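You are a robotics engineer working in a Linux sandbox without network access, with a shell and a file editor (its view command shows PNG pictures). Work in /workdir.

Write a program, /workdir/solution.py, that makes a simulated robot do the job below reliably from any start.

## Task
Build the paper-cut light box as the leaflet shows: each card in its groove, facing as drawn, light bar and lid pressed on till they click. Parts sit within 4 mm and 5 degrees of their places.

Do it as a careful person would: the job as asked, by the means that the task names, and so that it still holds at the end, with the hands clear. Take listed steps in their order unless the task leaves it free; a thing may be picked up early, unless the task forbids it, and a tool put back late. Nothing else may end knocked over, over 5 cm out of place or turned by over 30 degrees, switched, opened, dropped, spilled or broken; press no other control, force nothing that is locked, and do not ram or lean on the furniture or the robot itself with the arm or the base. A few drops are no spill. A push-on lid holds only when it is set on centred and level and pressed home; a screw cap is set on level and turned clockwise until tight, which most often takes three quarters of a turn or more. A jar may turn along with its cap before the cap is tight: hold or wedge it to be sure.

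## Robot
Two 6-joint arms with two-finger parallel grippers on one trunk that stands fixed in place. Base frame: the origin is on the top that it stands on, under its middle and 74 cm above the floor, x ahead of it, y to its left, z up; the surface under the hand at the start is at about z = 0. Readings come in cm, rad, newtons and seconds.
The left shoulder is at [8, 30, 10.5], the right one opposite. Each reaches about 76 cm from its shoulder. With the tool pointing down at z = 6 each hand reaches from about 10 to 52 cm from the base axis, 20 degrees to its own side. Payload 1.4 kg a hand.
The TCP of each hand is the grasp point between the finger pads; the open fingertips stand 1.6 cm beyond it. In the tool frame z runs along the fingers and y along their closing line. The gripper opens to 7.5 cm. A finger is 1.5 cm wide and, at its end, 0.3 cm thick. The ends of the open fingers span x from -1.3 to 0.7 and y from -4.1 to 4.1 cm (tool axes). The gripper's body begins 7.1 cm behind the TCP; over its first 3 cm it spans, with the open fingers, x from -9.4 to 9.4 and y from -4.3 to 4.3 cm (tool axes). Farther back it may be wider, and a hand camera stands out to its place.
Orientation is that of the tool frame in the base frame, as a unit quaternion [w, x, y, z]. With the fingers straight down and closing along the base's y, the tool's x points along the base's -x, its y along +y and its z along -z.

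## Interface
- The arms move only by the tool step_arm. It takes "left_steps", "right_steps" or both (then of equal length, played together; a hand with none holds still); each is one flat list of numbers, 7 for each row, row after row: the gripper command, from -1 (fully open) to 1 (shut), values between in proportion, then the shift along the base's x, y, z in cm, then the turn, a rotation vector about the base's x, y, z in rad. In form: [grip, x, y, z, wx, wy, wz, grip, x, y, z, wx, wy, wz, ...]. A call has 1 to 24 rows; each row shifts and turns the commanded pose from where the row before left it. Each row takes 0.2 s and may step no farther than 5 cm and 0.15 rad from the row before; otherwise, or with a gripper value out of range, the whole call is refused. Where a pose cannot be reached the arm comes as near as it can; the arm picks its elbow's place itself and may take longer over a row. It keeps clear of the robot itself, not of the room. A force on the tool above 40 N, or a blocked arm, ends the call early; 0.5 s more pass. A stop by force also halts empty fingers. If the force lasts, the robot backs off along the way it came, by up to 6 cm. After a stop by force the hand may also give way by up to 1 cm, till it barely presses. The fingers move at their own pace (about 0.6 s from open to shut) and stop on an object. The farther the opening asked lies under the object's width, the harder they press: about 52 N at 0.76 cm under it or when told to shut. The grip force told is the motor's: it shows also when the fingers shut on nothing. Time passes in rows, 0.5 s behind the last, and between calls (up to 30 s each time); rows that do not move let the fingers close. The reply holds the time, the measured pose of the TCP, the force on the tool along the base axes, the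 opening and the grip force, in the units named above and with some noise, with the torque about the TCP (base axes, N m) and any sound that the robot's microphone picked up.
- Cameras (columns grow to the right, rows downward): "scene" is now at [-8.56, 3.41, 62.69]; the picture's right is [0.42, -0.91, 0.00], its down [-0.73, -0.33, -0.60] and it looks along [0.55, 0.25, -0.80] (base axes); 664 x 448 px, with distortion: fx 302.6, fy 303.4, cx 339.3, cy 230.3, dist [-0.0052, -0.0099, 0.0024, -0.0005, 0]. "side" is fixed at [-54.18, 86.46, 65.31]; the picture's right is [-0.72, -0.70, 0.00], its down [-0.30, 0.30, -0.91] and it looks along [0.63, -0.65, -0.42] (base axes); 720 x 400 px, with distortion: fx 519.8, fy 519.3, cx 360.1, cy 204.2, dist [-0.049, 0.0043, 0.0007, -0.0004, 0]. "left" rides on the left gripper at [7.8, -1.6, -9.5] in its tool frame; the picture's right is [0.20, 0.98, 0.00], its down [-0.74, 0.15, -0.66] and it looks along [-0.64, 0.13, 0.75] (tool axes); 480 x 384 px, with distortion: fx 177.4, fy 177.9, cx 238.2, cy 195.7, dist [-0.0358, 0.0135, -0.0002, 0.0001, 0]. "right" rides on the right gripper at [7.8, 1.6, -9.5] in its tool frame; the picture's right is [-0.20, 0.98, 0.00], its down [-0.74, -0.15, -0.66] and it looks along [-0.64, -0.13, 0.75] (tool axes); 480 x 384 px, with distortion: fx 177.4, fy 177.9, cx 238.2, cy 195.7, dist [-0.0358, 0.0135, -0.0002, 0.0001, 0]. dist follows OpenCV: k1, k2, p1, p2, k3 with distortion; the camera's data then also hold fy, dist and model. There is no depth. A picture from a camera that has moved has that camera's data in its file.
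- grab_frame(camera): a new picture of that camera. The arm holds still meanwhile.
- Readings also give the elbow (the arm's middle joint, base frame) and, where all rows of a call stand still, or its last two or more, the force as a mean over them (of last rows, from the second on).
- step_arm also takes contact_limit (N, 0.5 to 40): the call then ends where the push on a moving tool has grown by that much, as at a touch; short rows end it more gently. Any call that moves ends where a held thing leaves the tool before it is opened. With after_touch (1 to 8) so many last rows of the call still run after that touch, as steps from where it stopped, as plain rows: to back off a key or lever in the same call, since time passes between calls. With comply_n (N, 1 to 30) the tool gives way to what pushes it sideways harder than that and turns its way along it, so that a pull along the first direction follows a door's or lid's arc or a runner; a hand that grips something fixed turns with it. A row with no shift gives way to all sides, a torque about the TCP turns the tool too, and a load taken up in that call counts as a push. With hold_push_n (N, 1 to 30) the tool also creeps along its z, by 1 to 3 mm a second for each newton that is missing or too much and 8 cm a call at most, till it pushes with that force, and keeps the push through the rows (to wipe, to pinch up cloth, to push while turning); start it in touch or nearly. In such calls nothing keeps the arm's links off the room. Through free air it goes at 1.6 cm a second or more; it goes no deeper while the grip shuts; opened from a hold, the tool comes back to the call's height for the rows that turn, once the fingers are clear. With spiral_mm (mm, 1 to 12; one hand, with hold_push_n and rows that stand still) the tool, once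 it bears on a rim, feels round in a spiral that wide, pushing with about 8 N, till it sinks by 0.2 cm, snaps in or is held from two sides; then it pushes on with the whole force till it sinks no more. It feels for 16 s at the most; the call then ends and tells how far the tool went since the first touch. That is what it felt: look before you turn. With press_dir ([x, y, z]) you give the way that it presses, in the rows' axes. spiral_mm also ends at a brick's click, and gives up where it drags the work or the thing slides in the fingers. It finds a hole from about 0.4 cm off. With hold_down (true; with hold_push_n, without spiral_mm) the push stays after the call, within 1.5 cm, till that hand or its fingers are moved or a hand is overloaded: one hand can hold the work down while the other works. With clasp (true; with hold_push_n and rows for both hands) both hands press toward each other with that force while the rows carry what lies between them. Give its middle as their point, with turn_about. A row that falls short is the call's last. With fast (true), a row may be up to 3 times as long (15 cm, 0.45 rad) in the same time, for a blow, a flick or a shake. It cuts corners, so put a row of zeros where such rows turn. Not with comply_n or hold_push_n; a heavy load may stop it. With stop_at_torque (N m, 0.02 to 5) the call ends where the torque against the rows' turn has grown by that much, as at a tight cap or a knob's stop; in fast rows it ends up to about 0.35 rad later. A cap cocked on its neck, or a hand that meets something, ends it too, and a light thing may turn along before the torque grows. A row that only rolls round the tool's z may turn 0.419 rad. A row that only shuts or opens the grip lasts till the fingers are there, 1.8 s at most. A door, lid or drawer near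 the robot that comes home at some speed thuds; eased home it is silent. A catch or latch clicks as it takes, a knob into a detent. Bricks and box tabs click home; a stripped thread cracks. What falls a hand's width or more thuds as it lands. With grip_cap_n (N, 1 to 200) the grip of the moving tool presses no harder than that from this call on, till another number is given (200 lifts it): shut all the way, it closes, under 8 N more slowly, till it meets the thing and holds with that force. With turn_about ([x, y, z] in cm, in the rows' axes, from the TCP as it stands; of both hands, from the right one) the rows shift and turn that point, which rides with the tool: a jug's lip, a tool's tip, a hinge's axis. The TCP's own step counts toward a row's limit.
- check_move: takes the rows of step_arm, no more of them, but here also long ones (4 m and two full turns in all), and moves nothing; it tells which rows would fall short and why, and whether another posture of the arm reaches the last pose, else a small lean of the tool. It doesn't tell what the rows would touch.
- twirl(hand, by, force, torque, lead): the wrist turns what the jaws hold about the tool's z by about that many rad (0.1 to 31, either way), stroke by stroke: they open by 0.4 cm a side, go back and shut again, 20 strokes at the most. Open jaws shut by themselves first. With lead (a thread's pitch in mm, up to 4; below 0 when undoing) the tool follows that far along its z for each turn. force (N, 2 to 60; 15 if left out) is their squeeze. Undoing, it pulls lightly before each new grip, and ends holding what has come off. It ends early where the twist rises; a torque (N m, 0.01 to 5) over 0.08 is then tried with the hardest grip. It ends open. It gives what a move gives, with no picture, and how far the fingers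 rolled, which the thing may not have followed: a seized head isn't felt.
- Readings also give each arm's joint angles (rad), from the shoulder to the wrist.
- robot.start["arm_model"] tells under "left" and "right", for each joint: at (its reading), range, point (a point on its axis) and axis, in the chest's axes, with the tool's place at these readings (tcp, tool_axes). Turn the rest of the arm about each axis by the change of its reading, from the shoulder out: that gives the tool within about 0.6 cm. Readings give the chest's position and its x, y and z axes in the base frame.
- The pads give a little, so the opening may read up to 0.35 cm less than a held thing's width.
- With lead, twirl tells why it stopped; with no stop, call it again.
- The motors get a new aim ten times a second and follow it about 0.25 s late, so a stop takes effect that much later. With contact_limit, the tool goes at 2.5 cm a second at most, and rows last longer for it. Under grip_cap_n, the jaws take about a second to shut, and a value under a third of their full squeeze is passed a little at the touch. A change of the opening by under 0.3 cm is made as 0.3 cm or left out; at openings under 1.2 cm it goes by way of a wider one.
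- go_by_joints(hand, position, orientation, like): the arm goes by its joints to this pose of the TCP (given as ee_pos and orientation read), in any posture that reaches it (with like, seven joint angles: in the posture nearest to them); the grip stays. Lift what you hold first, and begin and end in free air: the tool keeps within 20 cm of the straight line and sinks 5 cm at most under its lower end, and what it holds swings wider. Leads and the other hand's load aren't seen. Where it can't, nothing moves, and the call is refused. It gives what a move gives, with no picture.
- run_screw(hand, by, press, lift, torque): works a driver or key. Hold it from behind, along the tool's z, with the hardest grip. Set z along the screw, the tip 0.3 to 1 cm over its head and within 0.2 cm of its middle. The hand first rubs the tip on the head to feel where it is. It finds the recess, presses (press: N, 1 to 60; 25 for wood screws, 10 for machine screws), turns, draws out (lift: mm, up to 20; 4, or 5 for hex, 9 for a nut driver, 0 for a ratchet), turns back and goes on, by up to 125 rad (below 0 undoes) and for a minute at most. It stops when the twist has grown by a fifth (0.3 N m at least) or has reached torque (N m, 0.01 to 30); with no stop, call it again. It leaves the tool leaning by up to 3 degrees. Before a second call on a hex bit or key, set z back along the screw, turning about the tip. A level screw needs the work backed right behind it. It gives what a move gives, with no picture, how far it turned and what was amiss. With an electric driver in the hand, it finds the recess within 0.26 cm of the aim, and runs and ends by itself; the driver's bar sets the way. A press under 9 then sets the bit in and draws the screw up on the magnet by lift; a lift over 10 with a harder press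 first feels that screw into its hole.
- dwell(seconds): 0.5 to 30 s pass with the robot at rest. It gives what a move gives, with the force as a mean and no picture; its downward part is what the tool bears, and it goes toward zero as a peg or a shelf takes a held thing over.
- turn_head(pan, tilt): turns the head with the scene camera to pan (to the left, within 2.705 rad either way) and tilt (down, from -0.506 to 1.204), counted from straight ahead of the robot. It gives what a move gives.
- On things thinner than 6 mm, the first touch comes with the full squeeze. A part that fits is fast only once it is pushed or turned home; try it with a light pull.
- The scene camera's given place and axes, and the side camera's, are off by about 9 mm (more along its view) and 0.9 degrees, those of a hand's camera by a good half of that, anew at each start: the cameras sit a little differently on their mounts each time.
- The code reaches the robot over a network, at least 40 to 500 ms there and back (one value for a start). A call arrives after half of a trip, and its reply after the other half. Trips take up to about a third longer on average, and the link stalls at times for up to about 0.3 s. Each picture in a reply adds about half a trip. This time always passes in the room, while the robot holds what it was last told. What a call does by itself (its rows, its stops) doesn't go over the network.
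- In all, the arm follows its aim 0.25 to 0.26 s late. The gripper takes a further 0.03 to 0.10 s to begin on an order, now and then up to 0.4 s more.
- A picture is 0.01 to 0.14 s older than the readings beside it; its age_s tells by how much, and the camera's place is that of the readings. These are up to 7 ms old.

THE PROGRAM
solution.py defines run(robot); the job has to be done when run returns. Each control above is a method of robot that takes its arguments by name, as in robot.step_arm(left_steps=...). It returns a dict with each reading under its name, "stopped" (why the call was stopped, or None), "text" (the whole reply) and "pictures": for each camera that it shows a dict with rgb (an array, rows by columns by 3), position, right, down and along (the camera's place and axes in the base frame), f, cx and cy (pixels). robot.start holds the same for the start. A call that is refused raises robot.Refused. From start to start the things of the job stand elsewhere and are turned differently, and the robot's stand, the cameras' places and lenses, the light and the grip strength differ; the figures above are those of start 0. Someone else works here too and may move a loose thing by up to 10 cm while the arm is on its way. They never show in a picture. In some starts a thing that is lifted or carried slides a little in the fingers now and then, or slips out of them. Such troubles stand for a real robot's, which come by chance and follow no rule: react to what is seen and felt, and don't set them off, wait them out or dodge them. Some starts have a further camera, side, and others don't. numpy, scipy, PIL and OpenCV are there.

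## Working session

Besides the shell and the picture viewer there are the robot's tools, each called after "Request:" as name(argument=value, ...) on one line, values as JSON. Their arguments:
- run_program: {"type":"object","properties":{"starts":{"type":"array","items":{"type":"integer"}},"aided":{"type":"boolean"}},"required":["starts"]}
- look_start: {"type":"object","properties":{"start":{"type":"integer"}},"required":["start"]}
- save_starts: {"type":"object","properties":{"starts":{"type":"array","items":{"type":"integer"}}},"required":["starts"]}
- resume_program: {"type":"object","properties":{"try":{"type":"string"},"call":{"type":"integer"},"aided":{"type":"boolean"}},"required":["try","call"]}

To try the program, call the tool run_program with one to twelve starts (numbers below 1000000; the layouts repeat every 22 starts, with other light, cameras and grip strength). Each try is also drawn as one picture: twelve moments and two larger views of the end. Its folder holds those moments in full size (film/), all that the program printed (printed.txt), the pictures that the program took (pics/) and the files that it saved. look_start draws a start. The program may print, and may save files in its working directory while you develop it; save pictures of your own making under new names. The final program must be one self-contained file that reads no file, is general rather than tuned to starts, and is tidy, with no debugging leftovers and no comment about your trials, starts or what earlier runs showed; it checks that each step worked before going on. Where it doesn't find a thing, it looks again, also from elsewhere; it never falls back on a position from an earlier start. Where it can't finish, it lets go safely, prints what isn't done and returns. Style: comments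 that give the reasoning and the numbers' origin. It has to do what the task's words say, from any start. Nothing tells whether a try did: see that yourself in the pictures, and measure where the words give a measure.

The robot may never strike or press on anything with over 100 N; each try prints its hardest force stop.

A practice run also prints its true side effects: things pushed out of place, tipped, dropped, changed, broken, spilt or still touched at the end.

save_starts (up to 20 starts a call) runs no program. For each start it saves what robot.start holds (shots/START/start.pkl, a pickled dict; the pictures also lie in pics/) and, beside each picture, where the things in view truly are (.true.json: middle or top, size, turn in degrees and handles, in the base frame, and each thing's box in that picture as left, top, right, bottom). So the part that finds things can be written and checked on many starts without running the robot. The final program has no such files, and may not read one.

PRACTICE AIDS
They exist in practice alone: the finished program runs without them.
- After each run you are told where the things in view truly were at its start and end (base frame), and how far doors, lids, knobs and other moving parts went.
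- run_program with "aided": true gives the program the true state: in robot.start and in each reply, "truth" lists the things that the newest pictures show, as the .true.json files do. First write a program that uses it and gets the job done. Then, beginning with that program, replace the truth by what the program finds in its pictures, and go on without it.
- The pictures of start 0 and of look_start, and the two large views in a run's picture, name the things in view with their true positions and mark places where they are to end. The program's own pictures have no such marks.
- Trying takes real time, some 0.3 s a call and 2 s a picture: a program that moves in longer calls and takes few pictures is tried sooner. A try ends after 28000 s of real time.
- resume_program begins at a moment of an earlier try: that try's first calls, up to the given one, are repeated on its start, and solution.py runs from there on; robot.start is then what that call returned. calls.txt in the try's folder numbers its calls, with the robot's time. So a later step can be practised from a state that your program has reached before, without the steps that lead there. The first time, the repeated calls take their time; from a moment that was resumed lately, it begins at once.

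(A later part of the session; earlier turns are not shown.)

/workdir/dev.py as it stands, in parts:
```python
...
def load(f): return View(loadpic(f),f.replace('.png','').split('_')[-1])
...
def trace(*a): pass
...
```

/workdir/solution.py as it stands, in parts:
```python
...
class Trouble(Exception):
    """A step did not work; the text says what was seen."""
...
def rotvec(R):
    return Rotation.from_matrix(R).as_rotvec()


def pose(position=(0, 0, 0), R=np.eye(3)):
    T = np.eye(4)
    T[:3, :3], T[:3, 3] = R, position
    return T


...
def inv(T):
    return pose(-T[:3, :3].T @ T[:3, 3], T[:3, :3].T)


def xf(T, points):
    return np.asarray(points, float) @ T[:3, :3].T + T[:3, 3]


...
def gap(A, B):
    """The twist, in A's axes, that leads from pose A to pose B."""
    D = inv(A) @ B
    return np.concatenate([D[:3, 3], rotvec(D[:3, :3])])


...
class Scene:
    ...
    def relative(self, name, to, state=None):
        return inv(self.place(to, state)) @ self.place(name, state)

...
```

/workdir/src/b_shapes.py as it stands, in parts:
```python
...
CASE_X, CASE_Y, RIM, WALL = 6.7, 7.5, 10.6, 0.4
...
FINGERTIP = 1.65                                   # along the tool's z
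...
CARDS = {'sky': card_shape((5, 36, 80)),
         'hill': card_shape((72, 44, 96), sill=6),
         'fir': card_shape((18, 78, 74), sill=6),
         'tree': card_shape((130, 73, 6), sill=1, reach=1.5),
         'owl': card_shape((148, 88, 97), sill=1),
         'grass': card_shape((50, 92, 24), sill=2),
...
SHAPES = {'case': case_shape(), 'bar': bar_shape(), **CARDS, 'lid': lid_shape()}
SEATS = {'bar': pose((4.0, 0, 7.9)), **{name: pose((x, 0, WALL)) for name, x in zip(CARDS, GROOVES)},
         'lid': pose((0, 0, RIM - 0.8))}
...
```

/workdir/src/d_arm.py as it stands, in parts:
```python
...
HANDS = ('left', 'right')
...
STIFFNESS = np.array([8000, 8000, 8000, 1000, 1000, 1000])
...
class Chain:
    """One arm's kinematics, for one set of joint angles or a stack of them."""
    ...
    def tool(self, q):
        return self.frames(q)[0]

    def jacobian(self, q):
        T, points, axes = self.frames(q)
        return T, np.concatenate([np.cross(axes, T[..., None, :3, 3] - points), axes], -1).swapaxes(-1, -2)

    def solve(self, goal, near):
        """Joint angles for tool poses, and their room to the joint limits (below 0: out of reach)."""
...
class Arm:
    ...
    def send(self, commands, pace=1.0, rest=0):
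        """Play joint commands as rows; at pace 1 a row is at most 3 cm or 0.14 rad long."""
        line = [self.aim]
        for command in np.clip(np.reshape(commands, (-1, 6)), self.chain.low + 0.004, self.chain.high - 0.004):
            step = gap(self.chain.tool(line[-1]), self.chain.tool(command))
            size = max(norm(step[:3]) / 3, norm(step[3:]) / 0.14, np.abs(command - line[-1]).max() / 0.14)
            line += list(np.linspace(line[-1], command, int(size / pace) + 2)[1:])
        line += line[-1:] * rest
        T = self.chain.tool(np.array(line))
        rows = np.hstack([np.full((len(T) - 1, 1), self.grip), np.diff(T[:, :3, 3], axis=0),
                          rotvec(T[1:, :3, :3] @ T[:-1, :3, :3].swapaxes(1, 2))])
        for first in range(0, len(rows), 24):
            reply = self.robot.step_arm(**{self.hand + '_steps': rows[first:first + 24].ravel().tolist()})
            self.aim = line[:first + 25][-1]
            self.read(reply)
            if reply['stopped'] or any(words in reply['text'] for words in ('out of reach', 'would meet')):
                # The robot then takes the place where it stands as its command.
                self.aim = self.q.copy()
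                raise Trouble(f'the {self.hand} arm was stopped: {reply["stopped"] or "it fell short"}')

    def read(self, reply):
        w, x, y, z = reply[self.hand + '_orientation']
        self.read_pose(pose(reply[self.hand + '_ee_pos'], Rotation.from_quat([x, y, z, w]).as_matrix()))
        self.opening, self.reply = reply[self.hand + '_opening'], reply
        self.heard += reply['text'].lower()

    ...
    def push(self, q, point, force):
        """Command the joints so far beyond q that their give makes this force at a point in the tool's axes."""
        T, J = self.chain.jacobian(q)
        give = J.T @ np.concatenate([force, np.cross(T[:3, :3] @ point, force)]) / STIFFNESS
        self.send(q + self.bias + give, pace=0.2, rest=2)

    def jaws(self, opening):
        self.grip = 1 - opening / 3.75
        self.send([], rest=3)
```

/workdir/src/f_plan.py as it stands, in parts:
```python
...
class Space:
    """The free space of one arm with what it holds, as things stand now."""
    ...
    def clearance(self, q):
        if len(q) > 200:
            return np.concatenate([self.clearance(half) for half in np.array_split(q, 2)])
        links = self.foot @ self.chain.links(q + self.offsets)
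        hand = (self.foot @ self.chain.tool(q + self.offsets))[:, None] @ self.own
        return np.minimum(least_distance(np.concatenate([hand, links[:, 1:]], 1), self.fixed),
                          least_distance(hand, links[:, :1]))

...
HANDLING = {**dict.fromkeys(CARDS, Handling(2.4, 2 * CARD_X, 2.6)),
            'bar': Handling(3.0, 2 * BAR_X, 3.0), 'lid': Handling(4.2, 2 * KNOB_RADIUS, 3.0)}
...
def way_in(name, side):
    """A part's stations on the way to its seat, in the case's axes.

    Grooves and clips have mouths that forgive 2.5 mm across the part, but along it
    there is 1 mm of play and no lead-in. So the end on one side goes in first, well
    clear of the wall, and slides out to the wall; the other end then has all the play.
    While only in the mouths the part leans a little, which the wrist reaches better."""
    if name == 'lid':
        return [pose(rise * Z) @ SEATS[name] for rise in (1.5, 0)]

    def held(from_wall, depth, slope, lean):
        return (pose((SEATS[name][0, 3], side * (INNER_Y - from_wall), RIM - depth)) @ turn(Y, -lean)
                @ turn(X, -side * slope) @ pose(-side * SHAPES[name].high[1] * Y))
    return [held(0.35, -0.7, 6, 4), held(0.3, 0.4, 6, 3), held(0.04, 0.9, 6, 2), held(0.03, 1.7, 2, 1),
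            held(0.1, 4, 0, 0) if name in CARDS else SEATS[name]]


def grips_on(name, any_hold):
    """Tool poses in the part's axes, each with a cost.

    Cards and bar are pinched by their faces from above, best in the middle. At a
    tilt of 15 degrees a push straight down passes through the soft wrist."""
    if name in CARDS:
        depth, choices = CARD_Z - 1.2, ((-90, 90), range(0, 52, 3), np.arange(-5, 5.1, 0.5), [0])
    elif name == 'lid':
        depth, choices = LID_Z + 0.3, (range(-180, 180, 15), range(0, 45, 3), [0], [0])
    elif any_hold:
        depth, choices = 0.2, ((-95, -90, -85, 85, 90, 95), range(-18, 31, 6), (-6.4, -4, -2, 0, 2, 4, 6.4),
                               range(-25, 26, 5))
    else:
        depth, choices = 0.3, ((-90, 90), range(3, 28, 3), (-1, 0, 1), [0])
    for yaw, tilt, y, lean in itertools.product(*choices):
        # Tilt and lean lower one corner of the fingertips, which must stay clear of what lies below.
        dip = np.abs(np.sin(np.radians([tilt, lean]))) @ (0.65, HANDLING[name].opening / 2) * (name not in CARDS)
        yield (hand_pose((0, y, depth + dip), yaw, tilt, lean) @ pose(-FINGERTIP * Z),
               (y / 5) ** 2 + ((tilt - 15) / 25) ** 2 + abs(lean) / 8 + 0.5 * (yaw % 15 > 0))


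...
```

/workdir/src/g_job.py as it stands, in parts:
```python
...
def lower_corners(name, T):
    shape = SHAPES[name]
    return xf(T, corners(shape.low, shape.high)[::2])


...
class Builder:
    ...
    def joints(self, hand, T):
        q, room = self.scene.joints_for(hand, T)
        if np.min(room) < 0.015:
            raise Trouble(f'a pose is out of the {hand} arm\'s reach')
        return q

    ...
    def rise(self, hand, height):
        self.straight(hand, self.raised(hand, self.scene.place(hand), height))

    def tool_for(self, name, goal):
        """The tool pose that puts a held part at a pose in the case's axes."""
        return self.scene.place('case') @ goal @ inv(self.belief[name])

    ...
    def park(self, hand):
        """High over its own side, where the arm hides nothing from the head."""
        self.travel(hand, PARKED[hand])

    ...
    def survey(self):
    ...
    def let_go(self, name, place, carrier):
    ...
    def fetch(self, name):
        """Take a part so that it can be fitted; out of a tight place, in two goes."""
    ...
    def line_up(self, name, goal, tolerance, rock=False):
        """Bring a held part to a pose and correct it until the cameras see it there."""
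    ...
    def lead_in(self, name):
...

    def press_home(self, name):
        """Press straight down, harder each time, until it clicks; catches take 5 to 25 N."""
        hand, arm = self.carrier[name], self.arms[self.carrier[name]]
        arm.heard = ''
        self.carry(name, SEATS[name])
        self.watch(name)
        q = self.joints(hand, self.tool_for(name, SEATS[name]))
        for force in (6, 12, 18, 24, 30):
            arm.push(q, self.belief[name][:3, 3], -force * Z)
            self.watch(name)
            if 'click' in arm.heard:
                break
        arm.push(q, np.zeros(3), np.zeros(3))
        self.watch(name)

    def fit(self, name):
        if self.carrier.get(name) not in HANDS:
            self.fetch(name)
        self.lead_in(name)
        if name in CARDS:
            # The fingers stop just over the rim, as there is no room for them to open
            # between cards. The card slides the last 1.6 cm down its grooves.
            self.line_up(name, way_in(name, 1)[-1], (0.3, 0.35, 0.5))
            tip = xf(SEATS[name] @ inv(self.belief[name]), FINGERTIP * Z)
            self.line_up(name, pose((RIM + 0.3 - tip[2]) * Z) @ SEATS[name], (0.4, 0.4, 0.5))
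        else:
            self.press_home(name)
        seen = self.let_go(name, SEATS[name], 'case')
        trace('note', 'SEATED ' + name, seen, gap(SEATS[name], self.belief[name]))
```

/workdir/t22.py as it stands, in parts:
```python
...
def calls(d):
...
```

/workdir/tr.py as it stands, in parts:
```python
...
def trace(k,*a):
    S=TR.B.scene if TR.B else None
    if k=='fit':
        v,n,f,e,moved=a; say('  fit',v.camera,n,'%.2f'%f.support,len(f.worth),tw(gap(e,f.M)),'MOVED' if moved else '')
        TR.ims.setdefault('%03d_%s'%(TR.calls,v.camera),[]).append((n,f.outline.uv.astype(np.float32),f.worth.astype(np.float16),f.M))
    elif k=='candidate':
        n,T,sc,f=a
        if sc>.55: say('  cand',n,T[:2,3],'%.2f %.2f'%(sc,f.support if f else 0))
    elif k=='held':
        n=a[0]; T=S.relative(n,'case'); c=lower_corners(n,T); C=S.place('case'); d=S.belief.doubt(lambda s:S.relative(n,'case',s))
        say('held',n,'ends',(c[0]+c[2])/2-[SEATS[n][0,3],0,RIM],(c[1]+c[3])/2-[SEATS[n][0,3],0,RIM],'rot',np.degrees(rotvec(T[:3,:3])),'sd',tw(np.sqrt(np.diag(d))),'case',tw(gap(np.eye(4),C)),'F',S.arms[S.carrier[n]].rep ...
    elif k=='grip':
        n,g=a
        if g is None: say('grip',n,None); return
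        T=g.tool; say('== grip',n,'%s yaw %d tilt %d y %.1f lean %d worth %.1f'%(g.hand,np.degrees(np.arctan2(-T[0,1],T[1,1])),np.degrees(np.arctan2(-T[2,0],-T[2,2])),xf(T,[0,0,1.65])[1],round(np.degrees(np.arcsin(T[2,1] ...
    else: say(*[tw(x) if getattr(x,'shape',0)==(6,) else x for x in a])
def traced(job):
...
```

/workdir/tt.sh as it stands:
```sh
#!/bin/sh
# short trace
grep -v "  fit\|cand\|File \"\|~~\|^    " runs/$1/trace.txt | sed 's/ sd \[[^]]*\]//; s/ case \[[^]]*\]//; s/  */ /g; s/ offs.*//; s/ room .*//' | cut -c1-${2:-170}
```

```bash
cd /workdir && ./tt.sh 014_start0 400 | tail -32; cat t22.py; cat t20.py
```

```text
[17 61s] == grip bar left yaw -90 tilt 3 y -1.0 lean 0 worth 11.0
[20 71s] grasp miss [ 0.25 0.21 3.49 -1.09 0.92 -0.23]
[22 73s] grasp miss [-0.03 0.09 1.61 0.46 -0.35 -0.68]
[24 75s] grasp miss [-0.21 -0.11 0.06 1.03 -0.74 -0.46]
[26 78s] opening 1.53
[29 80s] held bar ends [-11.5 26.12 -7.47] [-10.59 12.25 -7.53] rot [ 1.72 0.42 -176.26] F [-0.7, 2.6, -5.5]
[33 94s] held bar ends [-0.62 -6.77 1.21] [-0.54 7.05 -0.26] rot [-6.06 -2.7 -0.16] F [-5.9, 5.6, -6.0]
[36 96s] held bar ends [-0.3 -6.99 1.78] [-0.24 6.86 0.62] rot [-4.78 -3.09 -0.1 ] F [-4.5, 5.7, -6.2]
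[36 96s] line up [0.24 0.12 0.38]
[39 102s] held bar ends [-0.11 -7.16 2.13] [0.07 6.67 0.71] rot [-5.88 -3.98 -0.56] F [-0.1, -0.4, -1.4]
[39 102s] line up [0.07 0.09 0.02]
[43 105s] held bar ends [-0.05 -6.8 0.49] [ 0.02 7.03 -0.94] rot [-5.91 -1.91 -0.16] F [-0.9, -0.8, 1.8]
[43 105s] line up [0.02 0.03 0.06]
[46 108s] held bar ends [-0.07 -6.79 -1.19] [-0.06 7.11 -1.64] rot [-1.86 -0.83 -0.01] F [-6.0, 6.5, -5.3]
[46 108s] line up [0.06 0.04 0.06]
[49 110s] held bar ends [-0.06 -6.93 -1.82] [-0.04 6.97 -1.96] rot [-0.57 -0.69 -0.08] F [-0.9, 2.9, 8.7]
[52 112s] held bar ends [-0.05 -6.98 -1.88] [-0.05 6.92 -1.93] rot [-0.23 -0.62 0.01] F [0.3, 0.1, 8.4]
[55 115s] held bar ends [-0.04 -7.01 -1.94] [-0.05 6.89 -1.93] rot [ 0.07 -0.52 0.07] F [-1.9, 1.1, 13.2]
[56 117s] !! ['heard: snap']
[58 117s] held bar ends [-0.05 -6.99 -2.02] [-0.09 6.91 -1.97] rot [ 0.2 -0.36 0.13] F [-0.8, 1.2, 19.4]
[61 119s] held bar ends [-0.05 -6.99 -2.03] [-0.09 6.91 -1.96] rot [ 0.3 -0.33 0.16] F [-0.6, 0.7, 25.8]
[64 121s] held bar ends [-0.03 -6.98 -2.1 ] [-0.09 6.92 -1.99] rot [ 0.43 -0.15 0.23] F [-0.5, -0.4, 30.3]
[67 125s] held bar ends [-0.04 -6.99 -1.96] [-0.07 6.91 -1.94] rot [ 0.1 -0.5 0.12] F [-0.6, 1.3, 2.5]
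[71 130s] SEATED bar [True, True] [-0.05 -0.05 0.54 0.63 -0.09 0.09]
[73 135s] == grip lid left yaw -90 tilt 14 y 0.0 lean 0 worth 11.5
[74 137s] !! ["left hand out of reach, approached as far as the arm can: row 1 (row 1: the arm can't take that pose from this posture; short by 0.0 cm and 0.07 rad)"]
[74 137s] Traceback (most recent call last):
<run_path>.Trouble: the left arm was stopped: it fell short

[74 137s] cpu 51.325327011
exec(open('dev.py').read())
def calls(d):
    ims,rec,start=pickle.load(open('runs/'+d+'/trace.pkl','rb'))
    ch={h:Chain(start,h) for h in HANDS}; cmd={h:ch[h].tool(ch[h].at) for h in HANDS}; aim={h:ch[h].at for h in HANDS}
    for i,(k,kw,r) in enumerate(rec):
        if k=='step_arm':
            h='left' if 'left_steps' in kw else 'right'; rows=np.reshape(kw[h+'_steps'],(-1,7))
            for row in rows:
                cmd[h]=pose(cmd[h][:3,3]+row[1:4],rot(row[4:])@cmd[h][:3,:3]); aim[h]=ch[h].solve(cmd[h],aim[h])[0]
            w,x,y,z=r[h+'_orientation']; R=pose(r[h+'_ee_pos'],Rotation.from_quat([x,y,z,w]).as_matrix()); q=ch[h].solve(R,aim[h])[0]
            J=ch[h].jacobian(q)[1]; G=-np.linalg.pinv(J[:3].T)*STIFFNESS; F=np.array(r[h+'_wrist_force'])
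            delta=np.linalg.solve(G@np.linalg.inv(J)[:,:3],F-G@(aim[h]-q))
            yield dict(i=i+1,h=h,rows=rows,t=r['clock'],err=cmd[h][:3,3]-R[:3,3],delta=delta,F=F,aim=aim[h],q=q,r=r,pos=R[:3,3])
if __name__=='__main__':
    for c in calls(sys.argv[1]):
        if int(sys.argv[2])<=c['i']<=int(sys.argv[3]) and c['h']=='left': print('%3d %2d %5.1f'%(c['i'],len(c['rows']),c['t']),'mv',' '.join('%5.1f'%x for x in c['rows'][:,1:4].sum(0)),' err',' '.join('%5.2f'%x for x in c['err']),' off',' '.join('%5.2f'%x for x in c['delta']),' j4 %.3f %.3f'%(c['aim'][3],c['q'][3]))
exec(open('dev.py').read())
S=world(11); C=S.place('case'); n='bar'; B=S.place(n)
P=np.array(list(itertools.product((80,85,90),range(-21,1,3),(-6.4,6.4),range(-60,61,5))))
T=np.array([hand_pose((0,y,.2+.65*abs(np.sin(np.radians(t)))+1.5*abs(np.sin(np.radians(l)))),yaw,t,l)@pose(-FINGERTIP*Z) for yaw,t,y,l in P])
for h in ["left"]:
    q,room=S.joints_for(h,B@T,S.arms[h].chain.at); ok=np.flatnonzero(room>.035)
    sp=Space(S,h,3,n); cl=sp.clearance(q[ok]); 
    for i in list(np.argsort(-cl)[:9])+list(np.argsort(-cl+9*(abs(P[ok,0])!=90))[:4]):
        H=(B@T[ok[i]])@sp.own; D=box_distance(H[:,None],sp.fixed[None]); a,b=np.unravel_index(D.argmin(),D.shape)
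        print('    ',h,P[ok[i]],'room %.2f clear %.2f'%(room[ok[i]],cl[i]),a,b,D.min().round(2),sp.fixed[b][:3,3])
```

```bash
cd /workdir && python3 - <<'E'
import pickle,glob,re,collections
c=collections.Counter()
for d in sorted(glob.glob('runs/*/trace.pkl')):
    try: ims,rec,start=pickle.load(open(d,'rb'))
    except Exception as e: print(d,e); continue
    for k,kw,r in rec:
        if k=='grab_frame': continue
        for l in r['text'].split('\n'):
            if l and not l.startswith(('clock','left_','right_','chest','head')):
                c[re.sub(r'[-\d.]+','#',l)]+=1
for k,v in c.most_common(): print(v,k)
ims,rec,start=pickle.load(open('runs/014_start0/trace.pkl','rb'))
for k,kw,r in rec[-6:]:
    print(k,{a:(len(b) if hasattr(b,'__len__') else b) for a,b in kw.items()}); print(r['text'][:900] if k!='grab_frame' else '')
E
```

```text
580 left joints allow a turn about the tool's z of: [#, #]
104 right joints allow a turn about the tool's z of: [#, #]
2 heard: snap
1 left hand out of reach, approached as far as the arm can: row # (row #: the arm can't take that pose from this posture; short by # cm and # rad)
step_arm {'left_steps': 77}
clock: 129.7
left_ee_pos: [29.22, 13.42, 15.87]
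left_orientation: [0.014, 0.698, 0.714, -0.048]
left_wrist_force: [-0.3, -0.8, -4.6]
left_torque: [0.04, -0.13, 0.05]
left_opening: 2.67
left_gripper_force: 0.0
left_joint angles: [0.681, 0.148, 0.0, 1.518, 1.456, 1.473, -0.867]
left_elbow: [10.58, 26.3, 36.6]
right_ee_pos: [35.67, -30.89, 22.28]
right_orientation: [0.21, 0.003, 0.978, -0.004]
right_wrist_force: [3.1, -0.4, 0.4]
right_torque: [0.08, -0.11, 0.11]
right_opening: 7.5
right_gripper_force: 0.1
right_joint angles: [-0.028, -0.063, 0.0, 1.503, 1.279, 1.567, -0.021]
right_elbow: [6.3, -29.99, 36.89]
left joints allow a turn about the tool's z of: [1.047, -3.142]
chest position: [-0.0, 0.01, 10.5]
chest axes: [[1.0, 0.0, 0.0], [0.0, 1.0, 0.0], [0.0, 0.0, 1.0]]
head pan, tilt: [0.201, 0.998]
grab_frame {'camera': 4}

grab_frame {'camera': 5}

step_arm {'left_steps': 119}
clock: 134.6
left_ee_pos: [36.99, 29.8, 22.42]
left_orientation: [0.21, -0.008, 0.978, 0.001]
left_wrist_force: [-0.6, -0.3, -4.2]
left_mean force: [-0.63, -0.69, -4.65]
left_torque: [-0.06, 0.11, -0.1]
left_opening: 2.67
left_gripper_force: 0.1
left_joint angles: [0.007, -0.012, 0.0, 1.449, 1.283, 1.58, 0.023]
left_elbow: [7.7, 30.01, 36.89]
right_ee_pos: [35.66, -30.89, 22.28]
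right_orientation: [0.21, 0.003, 0.978, -0.004]
right_wrist_force: [2.9, 0.0, 0.9]
right_mean force: [2.0, -0.13, 0.95]
right_torque: [0.05, -0.12, 0.09]
right_opening: 7.5
right_gripper_force: 0.0
right_joint angles: [-0.028, -0.065, 0.0, 1.503, 1.279, 1.569, -0.021]
right_elbow: [6.31, -29.99, 36.8]
left joints allow a turn about the tool's z of: [2.094, -2.094]
chest position: [-0.0, 0.01, 10.5]
chest axes: [[1.0, 0.0, 0.0], [0.0, 1.0, 0.0], [0.0, 0.0, 1.0]]
head pan, tilt: [0.201, 0.998]
grab_frame {'camera': 5}

step_arm {'left_steps': 21}
clock: 136.6
left_ee_pos: [36.99, 29.76, 22.42]
left_orientation: [0.209, -0.007, 0.978, 0.0]
left_wrist_force: [0.6, -0.9, 0.4]
left_mean force: [0.59, -0.55, 0.43]
left_torque: [-0.02, 0.0, -0.01]
left_opening: 4.19
left_gripper_force: 0.1
left_joint angles: [0.007, -0.01, 0.0, 1.447, 1.285, 1.576, 0.021]
left_elbow: [7.7, 30.01, 36.89]
left hand out of reach, approached as far as the arm can: row 1 (row 1: the arm can't take that pose from this posture; short by 0.0 cm and 0.07 rad)
right_ee_pos: [35.65, -30.89, 22.28]
right_orientation: [0.21, 0.003, 0.978, -0.004]
right_wrist_force: [2.7, -0.4, 1.2]
right_mean force: [2.12, 0.1, 1.36]
right_torque: [0.01, -0.13, 0.07]
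right_opening: 7.5
right_gripper_force: 0.0
right_joint angles: [-0.028, -0.065, 0.0, 1.503, 1.279, 1.569, -0.021]
right_elbow: [6.31, -29.99, 36.8]
left joints allow a turn about the tool's z of: [2.094, -2.094]
chest
```

```bash
cd /workdir && cat dev.py && cat > t24.py <<'E'
exec(open('t22.py').read().split("if __name__")[0])
for d in sys.argv[1:]:
    A=[];B=[]
    ims,rec,start=pickle.load(open('runs/'+d+'/trace.pkl','rb'))
    ch={h:Chain(start,h) for h in HANDS}
    for c in calls(d):
        h=c['h']; J=ch[h].jacobian(c['q'])[1]
        W=np.r_[c['r'][h+'_wrist_force'],100*np.array(c['r'][h+'_torque'])]
        A.append(-J.T@W); B.append(c['aim']-c['q'])
    A=np.array(A)[:-1];B=np.array(B)[:-1]
    print(d,len(A),'K',[int(np.polyfit(B[:,i],A[:,i],1)[0]) for i in range(6)])
    R=(A/STIFFNESS-B)*1e3
    print('  mean',R.mean(0),'sd',R.std(0))
E
python3 t24.py 014_start0 014_start1 014_start14 011_start2 011_start5
```

```text
import sys,pickle,json,glob,time,os
for f in sorted(glob.glob('/workdir/src/[a-y]_*.py')): exec(compile(open(f).read(),f,'exec'))
np.set_printoptions(precision=2,suppress=True,linewidth=200)
def loadpic(f):
    f=f.replace('.png','')
    d=json.load(open(f+'.json')); d['rgb']=cv2.imread(f+'.png')[:,:,::-1].copy(); return d
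def load(f): return View(loadpic(f),f.replace('.png','').split('_')[-1])
def draw(v,fits,sc=2,im=None):
    if im is None: im=cv2.resize(v.rgb[:,:,::-1],None,fx=sc,fy=sc,interpolation=cv2.INTER_CUBIC)
    for f in fits:
        if f is None: continue
        for u,w in zip(f.outline.uv,f.worth): cv2.circle(im,tuple(((u+.5)*sc*16-8).astype(int)),14,(0,255,0) if w>.35 else (0,0,255),-1,cv2.LINE_AA,4)
    return im
def tile(ims,cols):
    H=max(i.shape[0] for i in ims);W=max(i.shape[1] for i in ims); M=np.zeros((-(-len(ims)//cols)*H,cols*W,3),np.uint8)
    for k,i in enumerate(ims): M[k//cols*H:k//cols*H+i.shape[0],k%cols*W:k%cols*W+i.shape[1]]=i
    return M
def ortho(v,M,o,a,b,ra,rb,ppc=60,gain=1.0):
    s=np.arange(ra[0],ra[1],1/ppc); t=np.arange(rb[1],rb[0],-1/ppc)
    P=np.array(o,float)+s[None,:,None]*a+t[:,None,None]*b
    uv=v.pixels(xf(M,P)).astype(np.float32)
    im=cv2.remap(v.rgb[:,:,::-1],uv[...,0],uv[...,1],cv2.INTER_CUBIC)
    im=(255*(im/255.)**(1/gain)).astype(np.uint8)
    for i in range(int(np.ceil(ra[0])),int(ra[1])+1):
        x=int(round((i-ra[0])*ppc)); cv2.putText(im,str(i),(x-6,12),0,.4,(0,255,255))
        for j in range(int(np.ceil(rb[0])),int(rb[1])+1):
            y=int(round((rb[1]-j)*ppc)); cv2.drawMarker(im,(x,y),(0,0,255),0,6)
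            if i==int(np.ceil(ra[0])): cv2.putText(im,str(j),(2,y-2),0,.4,(0,255,255))
    return im
def tw(t): return np.r_[t[:3],np.degrees(t[3:])]
TN={'case':'light box case','bar':'battery light bar','lid':'light box lid','mount':'scalloped mount',**{n:n+' layer' for n in 'sky hill fir tree owl grass'.split()}}
def truth(s):
    t={t['name']:t for k in (s%22,s%22+22) for f in glob.glob(f'shots/{k}/pics/*.true.json') for t in json.load(open(f))['things']}
    return {n:pose(t[m]['centre'][:2]+[.9])@turn(Z,(t[m]['yaw']+180)%180-90) for n,m in TN.items() if m in t}
class Fake:
    def __init__(s,n): s.start=pickle.load(open(f'shots/{n}/start.pkl','rb'))
def wire(im,v,M,stack,sc,col=(0,255,255)):
    for P in box_corners(M@stack):
        for i in range(8):
            for k in(1,2,4):
                if not i&k:
                    L=np.linspace(P[i],P[i|k],9); L=L[L[:,2]>1]
                    if len(L)>1: cv2.polylines(im,[np.rint((v.pixels(L)+.5)*sc*16-8).astype(np.int32)],False,col,1,cv2.LINE_AA,4)
    return im
def trace(*a): pass
def world(s):
    S=Scene(Fake(s))
    for n,T in truth(s).items():
        S.belief.set(n,T,ON_MAT/10); S.carrier[n]=None
        if n in CARDS: S.racks[n]=T
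    for h,a in S.arms.items(): a.q=a.chain.solve(hand_pose((38,30*SIDE[h],22),0,25),a.q)[0]
    return S
def gdesc(g):
    if g is None: return 'None'
    T=g.tool; return '%s yaw %d tilt %d y %.1f lean %d worth %.1f'%(g.hand,np.degrees(np.arctan2(-T[0,1],T[1,1])),np.degrees(np.arctan2(-T[2,0],-T[2,2])),xf(T,[0,0,1.65])[1],round(np.degrees(np.arcsin(T[2,1]))),g.worth)
014_start0 34 K [4520, 5832, 8455, 270, 698, 535]
  mean [  0.33  -3.43  -1.16 -21.57   5.76  -3.54] sd [  4.62  20.05  10.   120.51  27.27  11.88]
014_start1 78 K [4032, 2632, 8355, -2342, -34, 625]
  mean [ 0.07  7.62 -0.77 36.36 -0.95  4.51] sd [  4.76  28.37  13.6  158.81  30.23  24.45]
014_start14 22 K [6247, 868, 9465, -60, 345, 660]
  mean [ 0.25  4.15 -0.79 22.31  5.26  2.23] sd [  4.9   23.63  12.13 136.67  27.44  17.33]
011_start2 144 K [3847, -2294, 9786, -3831, -60, 711]
  mean [-0.29  8.67 -0.05 31.58 -4.14  1.89] sd [  5.65  26.84  15.09 158.52  28.42  14.97]
011_start5 135 K [3630, -2465, 9661, -3176, -402, 651]
  mean [-0.8   5.36 -2.6  20.51 -0.3   0.21] sd [  5.79  23.65  12.05 146.93  33.05  14.3 ]
```

```bash
cd /workdir && cat > t24.py <<'E'
exec(open('t22.py').read().split("if __name__")[0])
for d in sys.argv[1:]:
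    A=[];B=[];C=[];W=[]
    ims,rec,start=pickle.load(open('runs/'+d+'/trace.pkl','rb'))
    ch={h:Chain(start,h) for h in HANDS}
    for c in calls(d):
        h=c['h']; J=ch[h].jacobian(c['q'])[1]; tau=-(c['aim']-c['q'])*STIFFNESS
        W.append(np.r_[c['r'][h+'_wrist_force'],100*np.array(c['r'][h+'_torque'])])
        A.append(np.r_[np.linalg.pinv(J[:3].T)@tau,np.linalg.pinv(J[3:].T)@tau]); B.append(np.linalg.solve(J.T,tau))
        f=np.linalg.pinv(J[:3].T)@tau; C.append(np.r_[f,np.linalg.pinv(J[3:].T)@(tau-J[:3].T@f)])
    A,B,C,W=[np.array(x)[:-1] for x in (A,B,C,W)]
    print(d,'W sd',W.std(0)); print('  sep',(A-W).std(0),' full',(B-W).std(0),' rest',(C-W).std(0),(C-W).mean(0))
E
python3 t24.py 014_start0 014_start1 014_start14 011_start2
```

```text
014_start0 W sd [ 3.95  2.81  8.8   9.16 11.77  8.28]
  sep [  1.95   1.4    3.97  59.73 103.34  25.63]  full [  4.14   3.06   3.92 151.79 195.03  45.03]  rest [ 1.95  1.4   3.97 26.06 18.16 13.12] [ 0.14  0.1   0.7   0.24 -1.84 -3.  ]
014_start1 W sd [ 4.85  3.8   6.79 10.81 10.    8.93]
  sep [ 2.83  2.43  4.41 83.37 99.99 33.11]  full [  9.8    8.61   5.18 303.04 344.74  56.68]  rest [ 2.83  2.43  4.41 24.67 23.01 13.58] [-0.56  0.42 -0.86  1.    8.13  1.29]
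014_start14 W sd [ 4.7   2.08  4.31 17.84 11.12  9.73]
  sep [ 2.2   1.16  4.43 40.46 67.05 25.45]  full [  5.07   3.72   5.24 180.52 231.89  60.26]  rest [ 2.2   1.16  4.43 19.72 26.03  9.74] [-0.18  0.31 -0.94  6.19  0.35 -2.73]
011_start2 W sd [4.   4.52 3.93 9.88 8.19 8.89]
  sep [ 2.1   2.82  4.94 32.78 33.54 34.17]  full [  4.96   5.91   5.23 263.58 209.43  45.46]  rest [ 2.1   2.82  4.94 23.05 27.18  9.93] [ 0.22 -0.23 -1.21  5.72 12.98  0.97]
```

```bash
cd /workdir; ./tt.sh 014_start14 200 | tail -22; ./tt.sh 014_start1 200 | grep -n "held bar\|line up\|snap" | sed -n 8,26p; cat show.py; ls runs/014_start14/pics | grep png | tail -5
```

```text
[17 64s] == grip bar left yaw -90 tilt 14 y 0.0 lean 0 worth 11.5
[20 71s] grasp miss [ 0.94 -0.05 2.8 -0.7 -0.19 -2.2 ]
[22 74s] grasp miss [ 0.43 0.16 1.63 -0.4 -0.19 0.21]
[24 76s] grasp miss [ 0.4 0.16 1.6 -0.52 -0.22 0.29]
[26 78s] grasp miss [-0.06 0.12 0.12 -0.33 -0.18 0.31]
[28 81s] opening 1.51
[31 84s] held bar ends [13.66 10.8 -7.68] [14.4 24.67 -8. ] rot [-1.36 -0.66 -3.02] F [0.5, -1.1, -5.0]
[34 90s] held bar ends [-0.08 -6.77 2.81] [-0.25 7.08 1.57] rot [-5.08 -3.35 0.85] F [6.1, -1.8, 2.8]
[37 93s] held bar ends [-0.17 -6.94 2.14] [-0.08 6.89 0.79] rot [-5.58 -3.92 -0.19] F [7.1, -1.8, 2.9]
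[37 93s] line up [0.08 0.14 0.09]
[41 98s] held bar ends [-0.08 -6.81 1.15] [-0.1 7.03 -0.21] rot [-5.58 -2.2 0.21] F [-3.8, -1.5, 7.0]
[41 98s] line up [0.1 0.05 0.7 ]
[44 101s] held bar ends [-0.13 -6.84 0.61] [-0.13 7.05 -0.1 ] rot [-2.91 -2.2 0.05] F [-2.2, -2.0, 7.7]
[44 101s] line up [0.13 0.07 0.8 ]
[44 101s] Traceback (most recent call last):
<run_path>.Trouble: the bar stays [0.1 0.1 0.8] cm off its way

[44 101s] cpu 38.318314150999996
17:[49 124s] held bar ends [ 12.28 6.49 -10.2 ] [ 7.48 -6.55 -10.25] rot [ 0.8 -0.48 159.82] F [6.8, -6.0, -0.5]
18:[49 124s] line up [0.14 0.04 0.36]
19:[52 127s] held bar ends [ 12.54 6.52 -10.13] [ 7.69 -6.51 -10.04] rot [ -0.22 0.57 159.58] F [8.1, -6.8, 0.2]
20:[52 127s] line up [0.16 0.03 0.24]
28:[74 164s] held bar ends [12.12 6.84 -7.94] [ 7.59 -6.3 -8.23] rot [ -1.27 -1.5 160.96] F [-0.1, 1.2, -4.9]
29:[78 174s] held bar ends [-0.76 -6.38 2.61] [-0.77 7.48 1.52] rot [-4.5 -2.96 0.17] F [5.8, -2.2, 2.4]
30:[81 178s] held bar ends [-0.2 -6.93 1.66] [-0.1 6.92 0.48] rot [-4.9 -3.63 -0.27] F [-1.3, -0.7, 3.1]
31:[81 178s] line up [0.1 0.17 0.49]
32:[84 184s] held bar ends [-0.28 -7.07 2.12] [-0.19 6.77 0.77] rot [-5.58 -3.83 -0.17] F [0.4, -1.1, -1.6]
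33:[84 184s] line up [0.19 0.02 0.08]
34:[87 191s] held bar ends [-0.18 -7.05 2.26] [-0.09 6.76 0.73] rot [-6.34 -4.1 -0.14] F [0.3, -1.2, 0.1]
35:[87 191s] line up [0.09 0.02 0.11]
36:[91 196s] held bar ends [-0.07 -6.81 0.48] [ 0.01 7.01 -0.98] rot [-6.03 -1.93 -0.24] F [0.1, -2.5, 2.1]
37:[91 196s] line up [0.02 0.05 0.08]
38:[94 200s] held bar ends [-0.1 -6.86 -1.28] [-0.12 7.03 -1.8 ] rot [-2.14 -0.37 0.12] F [-4.1, 4.8, -4.1]
39:[94 200s] line up [0.12 0.04 0.11]
40:[97 204s] held bar ends [-0.09 -6.87 -1.68] [-0.15 7.03 -1.91] rot [-0.97 -0.68 0.24] F [-1.7, 3.2, 9.6]
41:[100 207s] held bar ends [-0.08 -6.84 -1.69] [-0.14 7.06 -1.91] rot [-0.9 -0.72 0.23] F [-2.6, 2.7, 7.5]
42:[103 210s] held bar ends [-0.08 -6.82 -1.72] [-0.14 7.07 -1.93] rot [-0.83 -0.76 0.24] F [-0.5, 0.3, 14.3]
import sys,pickle,cv2,numpy as np,glob
# usage: show.py rundir cols scale call numbers...   (crops round the fits)
d=sys.argv[1]; cols=int(sys.argv[2]); size=int(sys.argv[3]); ims=pickle.load(open(f'runs/{d}/trace.pkl','rb'))[0]; out=[]
for k in sys.argv[4:]:
    raw=k.endswith('r'); full=k.endswith('f'); k=k.rstrip('rf')
    f=glob.glob(f'runs/{d}/pics/{int(k):03d}_*.png')[0]; key=f.split('/')[-1][:-4]; im=cv2.imread(f); F=ims.get(key,[])
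    lo,hi=np.zeros(2),np.array(im.shape[1::-1])
    if F and not full: P=np.vstack([x[1] for x in F]); lo,hi=np.maximum(P.min(0)-15,0),np.minimum(P.max(0)+15,hi)
    lo,hi=lo.astype(int),hi.astype(int); sc=size/(hi-lo).max(); im=cv2.resize(im[lo[1]:hi[1],lo[0]:hi[0]],None,fx=sc,fy=sc,interpolation=cv2.INTER_CUBIC)
    im=(255*(im/255.)**.8).astype(np.uint8)
    if not raw:
        for n,uv,w,M in F:
            for u,x in zip(uv,w): cv2.circle(im,tuple(((u-lo+.5)*sc*16-8).astype(int)),12,((0,255,0) if n=='case' else (0,255,255)) if x>.35 else (0,0,255),-1,cv2.LINE_AA,4)
    if key[-4:] in('left','ight'): im=im[::-1,::-1].copy()
    cv2.putText(im,key,(4,14),0,.5,(255,0,255),1); out.append(im)
H=max(i.shape[0] for i in out);W=max(i.shape[1] for i in out); M=np.zeros((-(-len(out)//cols)*H,cols*W,3),np.uint8)
for k,i in enumerate(out): M[k//cols*H:k//cols*H+i.shape[0],k%cols*W:k%cols*W+i.shape[1]]=i
cv2.imwrite('v/a.png',M)
046_scene.png
049_left.png
050_scene.png
052_left.png
053_scene.png
```

```bash
cd /workdir && ls runs/014_start0/pics | grep png | tail -22 | tr '\n' ' '; python3 - <<'E'
import cv2,numpy as np
o=[]
for f in ('014_start14/pics/045_left','014_start14/pics/049_left','014_start14/pics/052_left','014_start0/pics/051_left'):
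    im=cv2.imread('/workdir/runs/'+f+'.png')
    if im is None: print(f); continue
    o.append(cv2.resize(im[::-1,::-1][40:340,110:370],None,fx=1.8,fy=1.8,interpolation=cv2.INTER_CUBIC))
cv2.imwrite('/workdir/v/a.png',np.hstack(o))
E
```

```text
047_scene.png 050_left.png 051_scene.png 053_left.png 054_scene.png 056_left.png 057_scene.png 059_left.png 060_scene.png 062_left.png 063_scene.png 065_left.png 066_scene.png 068_left.png 069_scene.png 071_left.png 072_scene.png 074_left.png 075_scene.png 078_left.png 079_scene.png 081_scene.png 014_start0/pics/051_left[ WARN:0@0.032] global loadsave.cpp:275 findDecoder imread_('/workdir/runs/014_start0/pics/051_left.png'): can't open/read file: check file path/integrity
```

View /workdir/v/a.png

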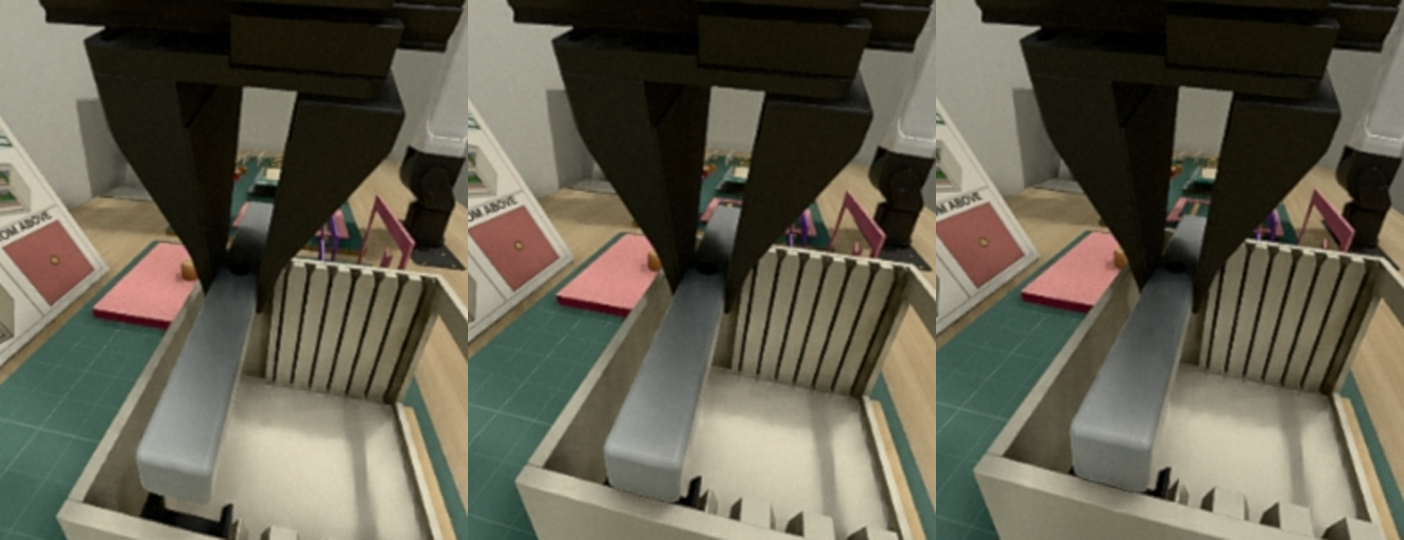

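```bash
cd /workdir && python3 - <<'E'
import re
def sub(f,a,b):
    s=open(f).read(); assert s.count(a)==1,(f,a,s.count(a)); open(f,'w').write(s.replace(a,b))
open('ed.py','w').write('''def sub(f,a,b):
    f='/workdir/src/'+f if '/' not in f else f
    s=open(f).read(); assert s.count(a)==1,(f,a,s.count(a)); open(f,'w').write(s.replace(a,b))
def span(f,a,z,b):
    """replace from a up to (not including) z"""
    f='/workdir/src/'+f if '/' not in f else f
    s=open(f).read(); assert s.count(a)==1,(f,a,s.count(a)); i=s.index(a); j=s.index(z,i+1) if z else len(s); open(f,'w').write(s[:i]+b+s[j:])
''')
from ed import *
sub('b_shapes.py',"pose((4.0, 0, 7.9))","pose((3.9, 0, 8.7))")
span('d_arm.py',"        T = self.chain.tool(np.array(line))","    def read(self",'''        T = self.chain.tool(np.array(line[:25]))
        rows = np.hstack([np.full((len(T) - 1, 1), self.grip), np.diff(T[:, :3, 3], axis=0),
                          rotvec(T[1:, :3, :3] @ T[:-1, :3, :3].swapaxes(1, 2))])
        reply = self.robot.step_arm(**{self.hand + '_steps': rows.ravel().tolist()})
        self.aim = line[len(rows)]
        self.read(reply)
        if reply['stopped'] or any(words in reply['text'] for words in ('out of reach', 'would meet')):
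            # The robot then takes the place where it stands as its command. It may
            # report mere lag as falling short; that stays under 0.1 rad a joint.
            behind, self.aim = np.abs(self.aim - self.q).max(), self.q.copy()
            if reply['stopped'] or behind > 0.1:
                raise Trouble(f'the {self.hand} arm was stopped: {reply["stopped"] or "it fell short"}')
        if len(line) > 25:
            self.send(line[25:], pace)

''')
sub('d_arm.py',"self.opening, self.reply = reply[self.hand + '_opening'], reply","self.opening, self.force = reply[self.hand + '_opening'], np.array(reply[self.hand + '_wrist_force'])")
sub('/workdir/tr.py',"S.arms[S.carrier[n]].reply[S.carrier[n]+'_wrist_force']","S.arms[S.carrier[n]].force,S.arms[S.carrier[n]].opening")
span('f_plan.py',"    return [held(0.35, -0.7, 6, 4)","def grips_on",'''    if name == 'bar':                               # its clips stand out 8 mm from the walls, the ribs 5 mm
        return [held(0.55, -0.7, 6, 4), held(0.5, 0.4, 6, 3), held(0.08, 0.9, 6, 2), held(0.08, 1.4, 2, 1), SEATS[name]]
    return [held(0.35, -0.7, 6, 4), held(0.3, 0.4, 6, 3), held(0.04, 0.9, 6, 2), held(0.03, 1.7, 2, 1), held(0.1, 4, 0, 0)]


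''')
span('f_plan.py',"        depth, choices = 0.2, ((-95","    else:",'''        depth, choices = 0.2, ((-100, -90, -80, 80, 90, 100), range(-18, 31, 6), (-6.4, -4, -2, 0, 2, 4, 6.4),
                               range(-25, 26, 5))
''')
span('g_job.py',"    def press_home",None,'''    def press_home(self, name):
        """Press straight down, harder each time, until it clicks. Catches take up to 25 N,
        the reading holds up to 9 N of friction besides, and at 40 N the robot stops."""
        hand, arm = self.carrier[name], self.arms[self.carrier[name]]

        def clicked():
            return 'snap' in arm.heard or 'click' in arm.heard

        arm.heard = ''
        self.line_up(name, SEATS[name], (0.35, 0.35, 0.45))
        q, force = self.joints(hand, self.tool_for(name, SEATS[name])), 6
        while not clicked() and arm.force[2] < 34 and force < 55:
            force += 4
            arm.push(q, self.belief[name][:3, 3], -force * Z)
            trace('note', 'press', force, arm.force)
        arm.push(q, np.zeros(3), np.zeros(3))
        if not clicked():
            raise Trouble(f'the {name} did not click')

    def fit(self, name):
        if self.carrier.get(name) not in HANDS:
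            self.fetch(name)
        self.lead_in(name)
        if name in CARDS:
            # The fingers stop just over the rim, as there is no room for them to open
            # between cards. The card slides the last 1.6 cm down its grooves.
            self.line_up(name, way_in(name, 1)[-1], (0.3, 0.35, 0.5))
            tip = xf(SEATS[name] @ inv(self.belief[name]), FINGERTIP * Z)
            self.line_up(name, pose((RIM + 0.3 - tip[2]) * Z) @ SEATS[name], (0.4, 0.4, 0.5))
        else:
            self.press_home(name)
        seen = self.let_go(name, SEATS[name], 'case')
        trace('note', 'SEATED ' + name, seen, gap(SEATS[name], self.belief[name]))

    def back_off(self, name):
        """Draw straight up from wherever a step has failed."""
        scene, hand = self.scene, self.carrier.get(name)
        if hand in HANDS:
            low = lower_corners(name, scene.relative(name, 'case'))
            if (np.abs(low.mean(0))[:2] < (CASE_X, CASE_Y)).all():
                self.rise(hand, max(RIM + 0.8 - low[:, 2].min(), 0))
            return
        for hand, arm in self.arms.items():
            if arm.grip == 1:
                arm.jaws(HANDLING[name].opening)
            if Space(scene, hand).clearance(arm.q[None]) < 1.5:
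                self.rise(hand, 3)

    def install(self, name):
        for tries_left in range(5, -1, -1):
            try:
                return self.fit(name)
            except Trouble as trouble:
                trace('note', 'TROUBLE', trouble)
                if not tries_left:
                    raise
                print(f'Trying again, as {trouble}.')
                self.back_off(name)


def run(robot):
    builder, to_do = Builder(robot), list(SEATS)
    try:
        builder.survey()
        while to_do:
            builder.install(to_do[0])
            to_do.pop(0)
        print('The light box is built.')
    except (Trouble, robot.Refused) as trouble:
        print(f'Not fitted: {", ".join(to_do)}, as {trouble}.')
    for hand in HANDS:
        builder.park(hand)
''')
open('x0.py','w').write("run=traced(run)\n")
E
./mk.sh x0.py && python3 -c "import ast;ast.parse(open('/workdir/solution.py').read())"
```

```text
(no output)
```

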